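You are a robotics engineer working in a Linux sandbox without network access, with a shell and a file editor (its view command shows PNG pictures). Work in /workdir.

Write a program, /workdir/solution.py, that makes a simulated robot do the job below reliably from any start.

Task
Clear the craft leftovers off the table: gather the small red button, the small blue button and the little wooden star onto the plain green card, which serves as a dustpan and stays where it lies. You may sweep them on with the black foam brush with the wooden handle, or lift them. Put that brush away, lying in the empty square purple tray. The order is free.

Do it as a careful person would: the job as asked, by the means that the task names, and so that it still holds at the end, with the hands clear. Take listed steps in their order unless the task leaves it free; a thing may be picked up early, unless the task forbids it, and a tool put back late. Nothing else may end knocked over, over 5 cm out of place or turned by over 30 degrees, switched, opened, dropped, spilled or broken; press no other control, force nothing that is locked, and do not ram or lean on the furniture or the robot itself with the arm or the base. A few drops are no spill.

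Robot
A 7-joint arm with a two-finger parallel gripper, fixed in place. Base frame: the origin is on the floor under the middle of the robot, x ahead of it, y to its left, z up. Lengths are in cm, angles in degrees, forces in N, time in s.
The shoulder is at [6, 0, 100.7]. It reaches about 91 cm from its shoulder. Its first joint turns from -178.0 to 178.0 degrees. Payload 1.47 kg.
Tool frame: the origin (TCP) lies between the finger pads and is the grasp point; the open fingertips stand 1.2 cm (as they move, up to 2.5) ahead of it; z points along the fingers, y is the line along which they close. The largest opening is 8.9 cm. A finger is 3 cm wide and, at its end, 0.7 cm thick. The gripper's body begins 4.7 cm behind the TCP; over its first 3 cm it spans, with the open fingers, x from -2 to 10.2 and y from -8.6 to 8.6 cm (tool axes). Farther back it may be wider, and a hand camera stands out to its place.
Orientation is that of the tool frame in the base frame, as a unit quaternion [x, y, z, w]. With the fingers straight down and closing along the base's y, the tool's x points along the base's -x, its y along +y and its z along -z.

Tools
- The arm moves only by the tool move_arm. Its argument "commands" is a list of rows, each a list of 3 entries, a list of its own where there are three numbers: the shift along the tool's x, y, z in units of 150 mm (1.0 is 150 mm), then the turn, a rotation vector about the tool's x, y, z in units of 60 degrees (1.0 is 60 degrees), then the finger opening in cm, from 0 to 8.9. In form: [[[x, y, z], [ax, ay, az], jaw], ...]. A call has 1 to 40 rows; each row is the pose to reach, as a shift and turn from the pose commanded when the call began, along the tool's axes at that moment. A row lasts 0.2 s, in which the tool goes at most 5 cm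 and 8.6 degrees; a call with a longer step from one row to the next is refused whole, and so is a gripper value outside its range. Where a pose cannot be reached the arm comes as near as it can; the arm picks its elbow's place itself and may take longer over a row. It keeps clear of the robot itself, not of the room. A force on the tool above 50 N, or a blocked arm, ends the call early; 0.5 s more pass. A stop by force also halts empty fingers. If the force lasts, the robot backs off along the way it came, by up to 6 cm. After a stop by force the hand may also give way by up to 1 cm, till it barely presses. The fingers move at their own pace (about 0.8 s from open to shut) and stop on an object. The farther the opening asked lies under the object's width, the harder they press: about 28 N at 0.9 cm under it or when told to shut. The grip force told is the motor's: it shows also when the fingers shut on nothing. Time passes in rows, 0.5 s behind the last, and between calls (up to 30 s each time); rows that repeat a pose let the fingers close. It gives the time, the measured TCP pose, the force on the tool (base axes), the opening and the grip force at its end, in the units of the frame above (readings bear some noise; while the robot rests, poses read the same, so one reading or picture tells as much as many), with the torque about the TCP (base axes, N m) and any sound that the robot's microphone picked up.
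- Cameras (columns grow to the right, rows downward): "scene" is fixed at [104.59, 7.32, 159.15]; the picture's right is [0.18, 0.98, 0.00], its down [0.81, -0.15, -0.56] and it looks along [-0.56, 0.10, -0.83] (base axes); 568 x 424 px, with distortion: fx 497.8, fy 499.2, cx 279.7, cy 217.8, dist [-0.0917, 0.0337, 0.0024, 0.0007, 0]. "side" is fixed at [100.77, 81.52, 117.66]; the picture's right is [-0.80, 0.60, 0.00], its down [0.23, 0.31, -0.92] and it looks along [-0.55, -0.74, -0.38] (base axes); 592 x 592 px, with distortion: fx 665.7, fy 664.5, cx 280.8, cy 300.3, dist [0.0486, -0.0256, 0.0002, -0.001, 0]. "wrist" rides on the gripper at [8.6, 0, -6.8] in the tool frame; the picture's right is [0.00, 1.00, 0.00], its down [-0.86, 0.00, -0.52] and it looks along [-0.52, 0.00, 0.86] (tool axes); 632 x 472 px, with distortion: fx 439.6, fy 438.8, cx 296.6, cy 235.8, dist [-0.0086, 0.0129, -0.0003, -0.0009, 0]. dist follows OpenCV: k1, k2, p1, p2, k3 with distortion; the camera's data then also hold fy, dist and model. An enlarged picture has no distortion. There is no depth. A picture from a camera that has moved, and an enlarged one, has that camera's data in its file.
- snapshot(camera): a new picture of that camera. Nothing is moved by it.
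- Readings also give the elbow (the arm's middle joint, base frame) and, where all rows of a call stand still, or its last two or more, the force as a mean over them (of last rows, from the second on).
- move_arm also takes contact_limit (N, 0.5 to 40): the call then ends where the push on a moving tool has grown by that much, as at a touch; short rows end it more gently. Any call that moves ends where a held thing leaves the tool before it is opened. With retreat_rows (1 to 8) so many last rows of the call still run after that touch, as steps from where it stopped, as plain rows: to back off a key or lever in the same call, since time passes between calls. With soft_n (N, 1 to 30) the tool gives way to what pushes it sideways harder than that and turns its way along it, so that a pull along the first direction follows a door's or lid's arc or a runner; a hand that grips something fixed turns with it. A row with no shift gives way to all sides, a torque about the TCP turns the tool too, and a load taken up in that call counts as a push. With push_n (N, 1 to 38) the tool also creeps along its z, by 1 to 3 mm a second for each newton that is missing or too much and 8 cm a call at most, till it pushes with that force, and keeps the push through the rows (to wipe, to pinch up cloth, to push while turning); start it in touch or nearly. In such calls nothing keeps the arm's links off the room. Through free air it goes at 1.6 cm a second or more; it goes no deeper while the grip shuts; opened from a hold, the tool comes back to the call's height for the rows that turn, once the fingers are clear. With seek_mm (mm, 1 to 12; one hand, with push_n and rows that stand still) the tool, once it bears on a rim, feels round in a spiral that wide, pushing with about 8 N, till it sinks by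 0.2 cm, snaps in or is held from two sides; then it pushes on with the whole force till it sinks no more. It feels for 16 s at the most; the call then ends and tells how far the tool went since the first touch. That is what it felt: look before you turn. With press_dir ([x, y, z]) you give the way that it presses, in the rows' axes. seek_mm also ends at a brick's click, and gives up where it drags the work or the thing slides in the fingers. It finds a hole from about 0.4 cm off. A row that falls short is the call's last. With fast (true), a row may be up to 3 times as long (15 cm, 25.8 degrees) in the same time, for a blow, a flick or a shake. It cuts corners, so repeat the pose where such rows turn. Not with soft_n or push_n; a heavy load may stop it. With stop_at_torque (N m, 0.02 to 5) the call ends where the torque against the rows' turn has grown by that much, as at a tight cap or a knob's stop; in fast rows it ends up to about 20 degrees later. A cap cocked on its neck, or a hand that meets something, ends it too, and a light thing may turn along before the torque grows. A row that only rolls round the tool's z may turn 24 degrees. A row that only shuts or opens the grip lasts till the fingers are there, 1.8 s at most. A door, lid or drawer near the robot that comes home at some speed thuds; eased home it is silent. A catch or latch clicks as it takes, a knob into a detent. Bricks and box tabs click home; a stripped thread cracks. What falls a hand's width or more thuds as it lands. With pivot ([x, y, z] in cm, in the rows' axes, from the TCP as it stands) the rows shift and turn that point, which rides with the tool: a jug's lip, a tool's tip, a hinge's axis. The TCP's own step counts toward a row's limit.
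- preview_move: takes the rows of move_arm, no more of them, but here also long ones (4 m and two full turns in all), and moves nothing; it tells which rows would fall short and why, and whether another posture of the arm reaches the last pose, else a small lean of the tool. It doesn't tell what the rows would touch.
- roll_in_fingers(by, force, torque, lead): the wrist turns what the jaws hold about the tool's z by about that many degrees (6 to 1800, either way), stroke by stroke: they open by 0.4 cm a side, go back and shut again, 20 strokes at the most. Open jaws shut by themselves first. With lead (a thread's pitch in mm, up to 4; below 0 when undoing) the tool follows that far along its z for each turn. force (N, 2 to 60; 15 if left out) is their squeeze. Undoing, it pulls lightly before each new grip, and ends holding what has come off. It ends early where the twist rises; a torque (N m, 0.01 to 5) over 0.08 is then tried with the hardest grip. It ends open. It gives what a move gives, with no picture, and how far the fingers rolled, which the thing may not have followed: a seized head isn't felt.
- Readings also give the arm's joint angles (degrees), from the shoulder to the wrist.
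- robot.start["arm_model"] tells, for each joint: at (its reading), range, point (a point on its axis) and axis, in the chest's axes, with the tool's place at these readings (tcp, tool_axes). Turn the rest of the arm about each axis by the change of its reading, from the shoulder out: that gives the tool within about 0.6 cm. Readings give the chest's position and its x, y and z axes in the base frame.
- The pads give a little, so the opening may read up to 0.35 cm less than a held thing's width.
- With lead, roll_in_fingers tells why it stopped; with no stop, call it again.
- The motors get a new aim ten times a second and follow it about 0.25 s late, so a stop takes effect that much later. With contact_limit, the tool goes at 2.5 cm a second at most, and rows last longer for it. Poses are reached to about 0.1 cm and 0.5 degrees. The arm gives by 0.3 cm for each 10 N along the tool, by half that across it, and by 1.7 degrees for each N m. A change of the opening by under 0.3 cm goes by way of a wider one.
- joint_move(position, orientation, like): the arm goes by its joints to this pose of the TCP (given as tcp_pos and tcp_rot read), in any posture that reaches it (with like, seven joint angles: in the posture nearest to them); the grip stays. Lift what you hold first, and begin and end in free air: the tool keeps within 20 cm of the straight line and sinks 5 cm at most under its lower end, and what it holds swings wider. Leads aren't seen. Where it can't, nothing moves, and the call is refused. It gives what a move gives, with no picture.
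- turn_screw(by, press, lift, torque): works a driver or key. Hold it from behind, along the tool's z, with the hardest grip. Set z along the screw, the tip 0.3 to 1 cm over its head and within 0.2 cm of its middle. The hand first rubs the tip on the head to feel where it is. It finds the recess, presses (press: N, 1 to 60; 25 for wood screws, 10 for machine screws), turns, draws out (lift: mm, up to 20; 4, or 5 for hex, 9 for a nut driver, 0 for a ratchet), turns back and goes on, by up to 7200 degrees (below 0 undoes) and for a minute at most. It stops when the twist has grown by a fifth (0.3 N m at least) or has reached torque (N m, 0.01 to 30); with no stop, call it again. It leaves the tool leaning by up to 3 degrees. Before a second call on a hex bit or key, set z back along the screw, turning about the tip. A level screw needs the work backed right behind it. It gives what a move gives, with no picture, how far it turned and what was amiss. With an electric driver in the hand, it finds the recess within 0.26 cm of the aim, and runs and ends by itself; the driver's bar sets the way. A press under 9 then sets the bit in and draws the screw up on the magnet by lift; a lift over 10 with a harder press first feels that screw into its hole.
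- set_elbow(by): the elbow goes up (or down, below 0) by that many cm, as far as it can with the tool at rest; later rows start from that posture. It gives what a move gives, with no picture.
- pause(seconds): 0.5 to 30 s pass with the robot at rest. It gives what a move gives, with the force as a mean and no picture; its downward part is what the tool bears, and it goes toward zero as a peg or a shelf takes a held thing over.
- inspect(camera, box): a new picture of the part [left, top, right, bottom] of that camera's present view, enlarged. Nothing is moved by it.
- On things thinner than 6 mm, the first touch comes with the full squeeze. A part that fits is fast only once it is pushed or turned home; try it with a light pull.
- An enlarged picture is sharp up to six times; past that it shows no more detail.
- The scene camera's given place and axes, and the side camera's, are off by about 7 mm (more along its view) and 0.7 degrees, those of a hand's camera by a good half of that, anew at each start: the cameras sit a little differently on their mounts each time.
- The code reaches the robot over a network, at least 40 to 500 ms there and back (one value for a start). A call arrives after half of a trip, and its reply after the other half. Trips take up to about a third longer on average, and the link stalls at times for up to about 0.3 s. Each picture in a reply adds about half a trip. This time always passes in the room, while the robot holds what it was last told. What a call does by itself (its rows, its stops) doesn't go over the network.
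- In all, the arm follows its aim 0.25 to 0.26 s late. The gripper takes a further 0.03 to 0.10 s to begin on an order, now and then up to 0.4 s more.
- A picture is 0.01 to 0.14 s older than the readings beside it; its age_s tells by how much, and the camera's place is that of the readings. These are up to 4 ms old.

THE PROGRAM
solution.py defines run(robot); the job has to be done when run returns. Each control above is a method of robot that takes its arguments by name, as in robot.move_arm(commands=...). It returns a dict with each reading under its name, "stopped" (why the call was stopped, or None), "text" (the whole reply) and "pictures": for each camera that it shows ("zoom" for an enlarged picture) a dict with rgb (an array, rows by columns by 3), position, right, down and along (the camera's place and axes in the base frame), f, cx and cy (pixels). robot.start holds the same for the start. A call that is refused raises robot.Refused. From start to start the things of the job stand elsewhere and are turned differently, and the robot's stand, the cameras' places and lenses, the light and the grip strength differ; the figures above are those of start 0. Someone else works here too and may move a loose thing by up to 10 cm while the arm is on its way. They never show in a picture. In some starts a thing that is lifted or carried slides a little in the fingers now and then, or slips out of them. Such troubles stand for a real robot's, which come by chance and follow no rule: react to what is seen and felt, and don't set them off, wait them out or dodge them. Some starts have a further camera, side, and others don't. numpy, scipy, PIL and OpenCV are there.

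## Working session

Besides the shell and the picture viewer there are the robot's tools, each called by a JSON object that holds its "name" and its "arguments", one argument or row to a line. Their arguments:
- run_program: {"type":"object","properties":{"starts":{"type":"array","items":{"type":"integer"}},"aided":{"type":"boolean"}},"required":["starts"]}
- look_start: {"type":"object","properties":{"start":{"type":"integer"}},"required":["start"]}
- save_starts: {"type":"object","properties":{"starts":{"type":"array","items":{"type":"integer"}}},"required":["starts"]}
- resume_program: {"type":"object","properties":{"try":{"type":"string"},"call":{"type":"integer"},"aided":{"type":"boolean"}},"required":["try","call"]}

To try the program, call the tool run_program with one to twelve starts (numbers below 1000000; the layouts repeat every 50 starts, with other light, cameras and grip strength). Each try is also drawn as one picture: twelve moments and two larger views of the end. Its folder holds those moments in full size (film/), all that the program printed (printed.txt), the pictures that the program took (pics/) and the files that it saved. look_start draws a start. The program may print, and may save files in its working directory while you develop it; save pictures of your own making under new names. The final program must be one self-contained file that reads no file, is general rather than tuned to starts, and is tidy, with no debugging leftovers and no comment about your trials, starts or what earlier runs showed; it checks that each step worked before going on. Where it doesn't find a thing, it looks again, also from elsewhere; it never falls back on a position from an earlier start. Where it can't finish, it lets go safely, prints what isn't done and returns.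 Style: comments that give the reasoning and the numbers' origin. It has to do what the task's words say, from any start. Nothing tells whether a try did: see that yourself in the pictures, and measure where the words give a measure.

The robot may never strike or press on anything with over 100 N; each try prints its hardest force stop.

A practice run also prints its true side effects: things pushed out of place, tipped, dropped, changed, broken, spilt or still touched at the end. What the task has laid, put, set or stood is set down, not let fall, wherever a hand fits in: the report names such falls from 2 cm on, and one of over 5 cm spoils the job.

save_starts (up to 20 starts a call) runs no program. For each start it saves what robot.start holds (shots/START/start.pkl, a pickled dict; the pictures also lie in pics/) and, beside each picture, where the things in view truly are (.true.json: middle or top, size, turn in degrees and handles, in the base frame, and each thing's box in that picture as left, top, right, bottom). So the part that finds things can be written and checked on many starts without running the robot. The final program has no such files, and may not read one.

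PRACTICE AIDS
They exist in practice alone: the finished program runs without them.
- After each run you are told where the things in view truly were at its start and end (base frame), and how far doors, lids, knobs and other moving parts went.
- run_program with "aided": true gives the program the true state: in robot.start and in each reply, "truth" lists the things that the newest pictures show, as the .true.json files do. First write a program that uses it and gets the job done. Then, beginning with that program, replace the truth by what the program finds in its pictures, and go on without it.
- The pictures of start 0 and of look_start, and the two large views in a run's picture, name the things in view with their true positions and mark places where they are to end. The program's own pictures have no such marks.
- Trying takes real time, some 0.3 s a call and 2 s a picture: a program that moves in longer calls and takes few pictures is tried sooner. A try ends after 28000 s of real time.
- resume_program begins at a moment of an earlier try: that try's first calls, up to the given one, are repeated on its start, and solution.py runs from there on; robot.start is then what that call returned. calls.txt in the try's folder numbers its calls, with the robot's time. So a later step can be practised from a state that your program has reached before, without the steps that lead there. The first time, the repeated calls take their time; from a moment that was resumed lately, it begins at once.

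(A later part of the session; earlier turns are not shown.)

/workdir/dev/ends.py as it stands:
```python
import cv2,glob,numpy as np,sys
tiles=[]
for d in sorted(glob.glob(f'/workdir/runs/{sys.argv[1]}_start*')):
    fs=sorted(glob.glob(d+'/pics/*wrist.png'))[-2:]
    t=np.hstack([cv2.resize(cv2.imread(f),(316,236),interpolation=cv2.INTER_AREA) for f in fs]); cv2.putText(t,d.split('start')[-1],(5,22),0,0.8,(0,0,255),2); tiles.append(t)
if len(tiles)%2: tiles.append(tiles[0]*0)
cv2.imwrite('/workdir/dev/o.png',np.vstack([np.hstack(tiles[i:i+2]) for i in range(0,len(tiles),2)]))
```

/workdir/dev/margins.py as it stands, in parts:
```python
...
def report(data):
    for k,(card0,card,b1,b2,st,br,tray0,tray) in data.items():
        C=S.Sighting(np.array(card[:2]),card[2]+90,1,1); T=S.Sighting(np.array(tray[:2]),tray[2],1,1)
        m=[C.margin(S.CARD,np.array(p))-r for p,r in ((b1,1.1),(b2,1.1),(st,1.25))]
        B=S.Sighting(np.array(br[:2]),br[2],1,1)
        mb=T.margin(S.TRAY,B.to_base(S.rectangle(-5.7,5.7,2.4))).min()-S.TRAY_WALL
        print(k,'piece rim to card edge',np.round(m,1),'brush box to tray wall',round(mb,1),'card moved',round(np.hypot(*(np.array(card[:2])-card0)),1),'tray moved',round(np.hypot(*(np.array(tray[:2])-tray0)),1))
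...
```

```bash
cd /workdir && cat > dev/m40.py <<'EOF'
import sys; sys.path.insert(0,'dev')
from margins import report
report({
40:((55.1,7.3),(55.1,7.3,-7),(53.8,7.5),(55.9,4.9),(56.6,9.2),(54,-34.8,-2),(53.8,-34.8),(53.8,-34.8,43)),
41:((52.3,23.2),(52.3,23.2,35),(51.2,22.5),(54.5,22.1),(52,25.9),(57.1,-30.2,58),(56.9,-30.6),(56.9,-30.6,-167)),
42:((51,31.2),(51,31.2,75),(53.3,31.8),(49,32.8),(50.6,30.1),(56.8,-24.3,47),(56.8,-24.5),(56.8,-24.5,91)),
43:((66.5,15.1),(66.5,15.1,105),(66.2,16),(64.6,13.4),(69.1,14.7),(60.5,-24.1,-67),(60.5,-23.6),(60.5,-23.6,-111)),
44:((69.2,14.6),(69.2,14.6,-179),(68.1,14.5),(70.4,12.5),(70.3,16.9),(60,-37.9,-125),(60.1,-37.7),(60.1,-37.7,10)),
45:((64.4,-10.2),(64.5,-10.2,-92),(64.3,-11.4),(62.1,-8.9),(66.6,-9.1),(53.3,-33.4,176),(53.5,-33.5),(53.5,-33.5,-138)),
46:((58.2,10.8),(58.2,10.8,-97),(58.1,9.7),(60.6,11.8),(56,12.4),(55.3,-30.9,-69),(55.3,-30.7),(55.3,-30.7,156)),
47:((64.8,7.8),(65,7.8,-100),(65,9.1),(66.8,6.1),(62.5,7.2),(49.4,-29.8,155),(49.8,-29.9),(49.8,-29.9,109)),
48:((51.5,14.3),(51.6,14.3,158),(52.7,13.8),(49.6,12.6),(51.3,17.1),(65.4,-19.3,-31),(65.4,-19.1),(65.4,-19.1,-76)),
49:((43.6,25.5),(43.6,25.5,-53),(42.8,26.4),(42.5,23.2),(46.1,25.9),(59.7,-36.5,66),(59.6,-36.7),(59.6,-36.7,111)),
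30:((70.9,2.2),(71,2.3,-29),(69.9,3),(73,3.7),(71,-.4),(66.6,-16.6,145),(66.7,-16.9),(66.7,-16.9,-81)),
37:((49.3,26.6),(49.4,26.6,91),(49.4,25.4),(46.9,27.7),(51.8,27.8),(52.8,-10.2,71),(52.8,-10.5),(52.8,-10.5,26)),
39:((67,7.9),(67,7.9,-9),(68.4,10.1),(67.8,5.3),(65.8,8.2),(68,-23.2,71),(68.2,-23.5),(68,-23.5,25)),
116:((58,4.5),(58,4.6,64),(58.5,5.8),(59.5,2.7),(55.5,4.3),(63.7,-26.6,-38),(63.6,-26.5),(63.6,-26.5,7)),
})
EOF
python3 dev/m40.py; python3 dev/ends.py 032; python3 - <<'EOF'
import cv2,glob,numpy as np
rows=[]
for s in (41,48):
    fs=sorted(glob.glob(f'/workdir/runs/032_start{s}/pics/*wrist.png'))[9:17]
    t=[]
    for f in fs:
        im=cv2.resize(cv2.imread(f),(316,236),interpolation=cv2.INTER_AREA); cv2.putText(im,f"{s}:"+f.split('/')[-1][:3],(5,22),0,0.7,(0,0,255),2); t.append(im)
    rows+= [np.hstack(t[:4]),np.hstack(t[4:])]
cv2.imwrite('/workdir/dev/o2.png',np.vstack(rows))
EOF
cmp solution.py runs/032_start49/solution.py && echo same; grep -n "open(\|dbg\|DBG\|truth\|import " solution.py
```

```text
40 piece rim to card edge [0.9 1.1 0.8] brush box to tray wall 0.9 card moved 0.0 tray moved 0.0
41 piece rim to card edge [0.9 1.  0.7] brush box to tray wall 0.7 card moved 0.0 tray moved 0.0
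42 piece rim to card edge [1.  1.2 0.9] brush box to tray wall 0.8 card moved 0.0 tray moved 0.0
43 piece rim to card edge [1.3 1.  0.9] brush box to tray wall 0.5 card moved 0.0 tray moved 0.0
44 piece rim to card edge [1.1 1.  0.9] brush box to tray wall 0.8 card moved 0.0 tray moved 0.0
45 piece rim to card edge [1.  1.  0.9] brush box to tray wall 0.8 card moved 0.1 tray moved 0.0
46 piece rim to card edge [1.1 0.9 0.7] brush box to tray wall 0.8 card moved 0.0 tray moved 0.0
47 piece rim to card edge [0.9 0.8 1. ] brush box to tray wall 0.6 card moved 0.2 tray moved 0.0
48 piece rim to card edge [1.  1.  0.7] brush box to tray wall 0.8 card moved 0.1 tray moved 0.0
49 piece rim to card edge [1.  1.  0.9] brush box to tray wall 0.9 card moved 0.0 tray moved 0.0
30 piece rim to card edge [0.9 1.1 0.7] brush box to tray wall 0.8 card moved 0.1 tray moved 0.0
37 piece rim to card edge [1.  1.  0.9] brush box to tray wall 0.8 card moved 0.1 tray moved 0.0
39 piece rim to card edge [1.1 1.  0.8] brush box to tray wall 0.7 card moved 0.0 tray moved 0.2
116 piece rim to card edge [0.9 1.1 0.7] brush box to tray wall 0.9 card moved 0.1 tray moved 0.0
same
10:from contextlib import suppress
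11:from dataclasses import dataclass, replace
12:from itertools import combinations
14:import cv2
15:import numpy as np
16:from scipy.optimize import least_squares
17:from scipy.spatial.transform import Rotation
```

View /workdir/dev/o.png

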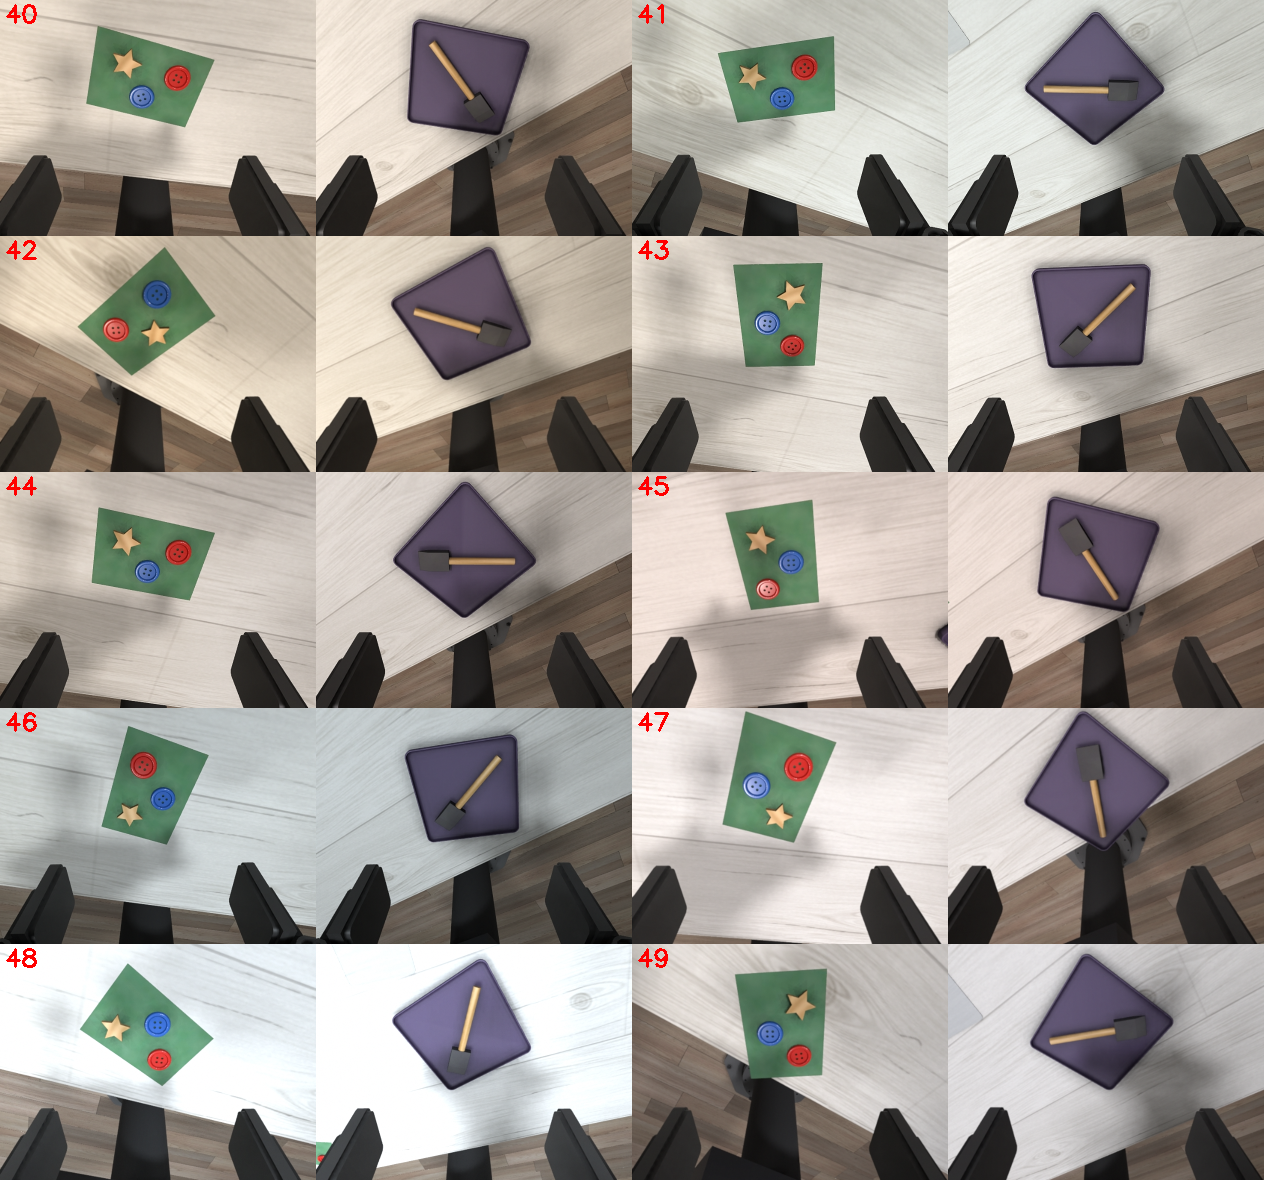

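View /workdir/dev/o2.png

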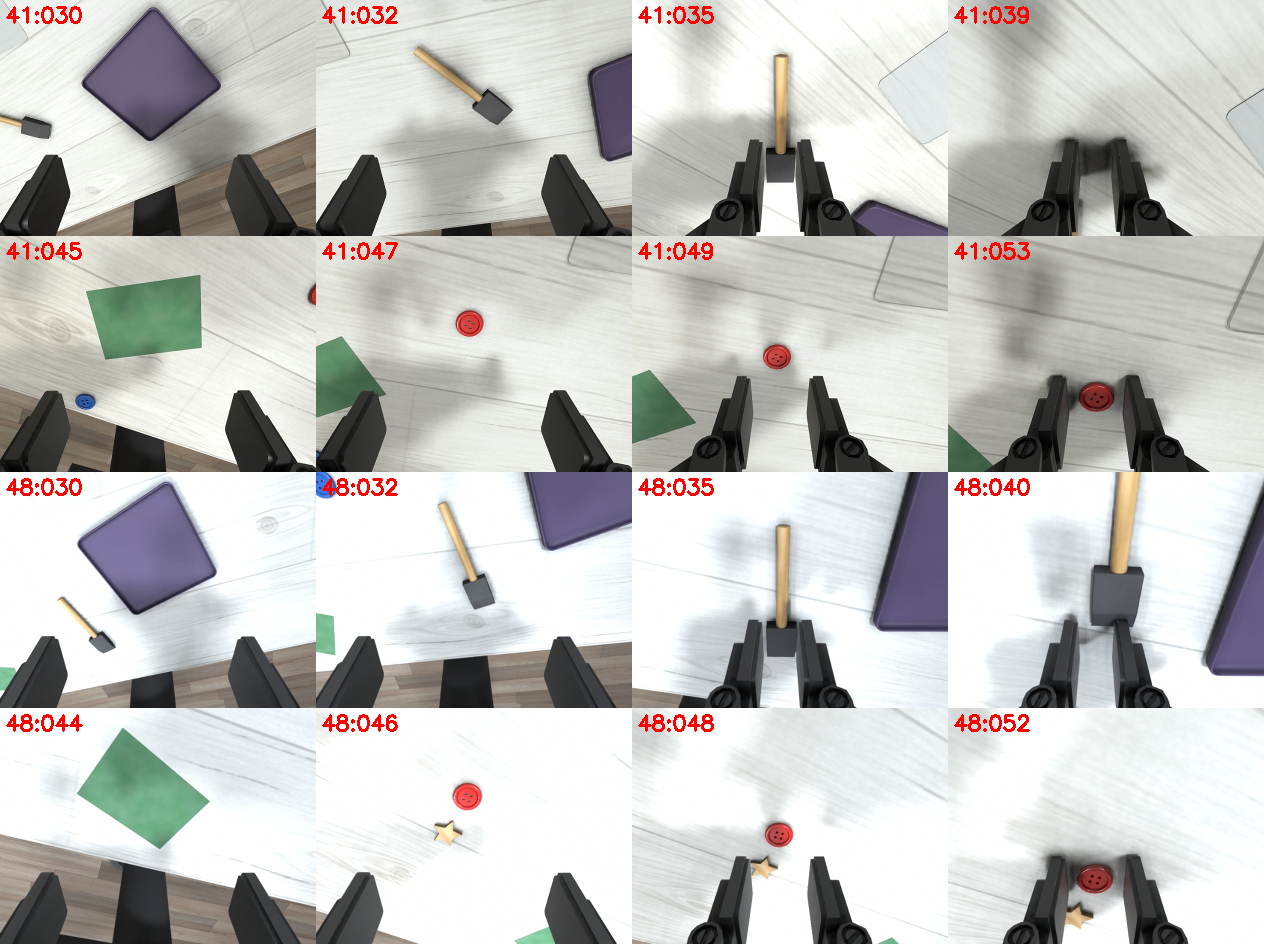

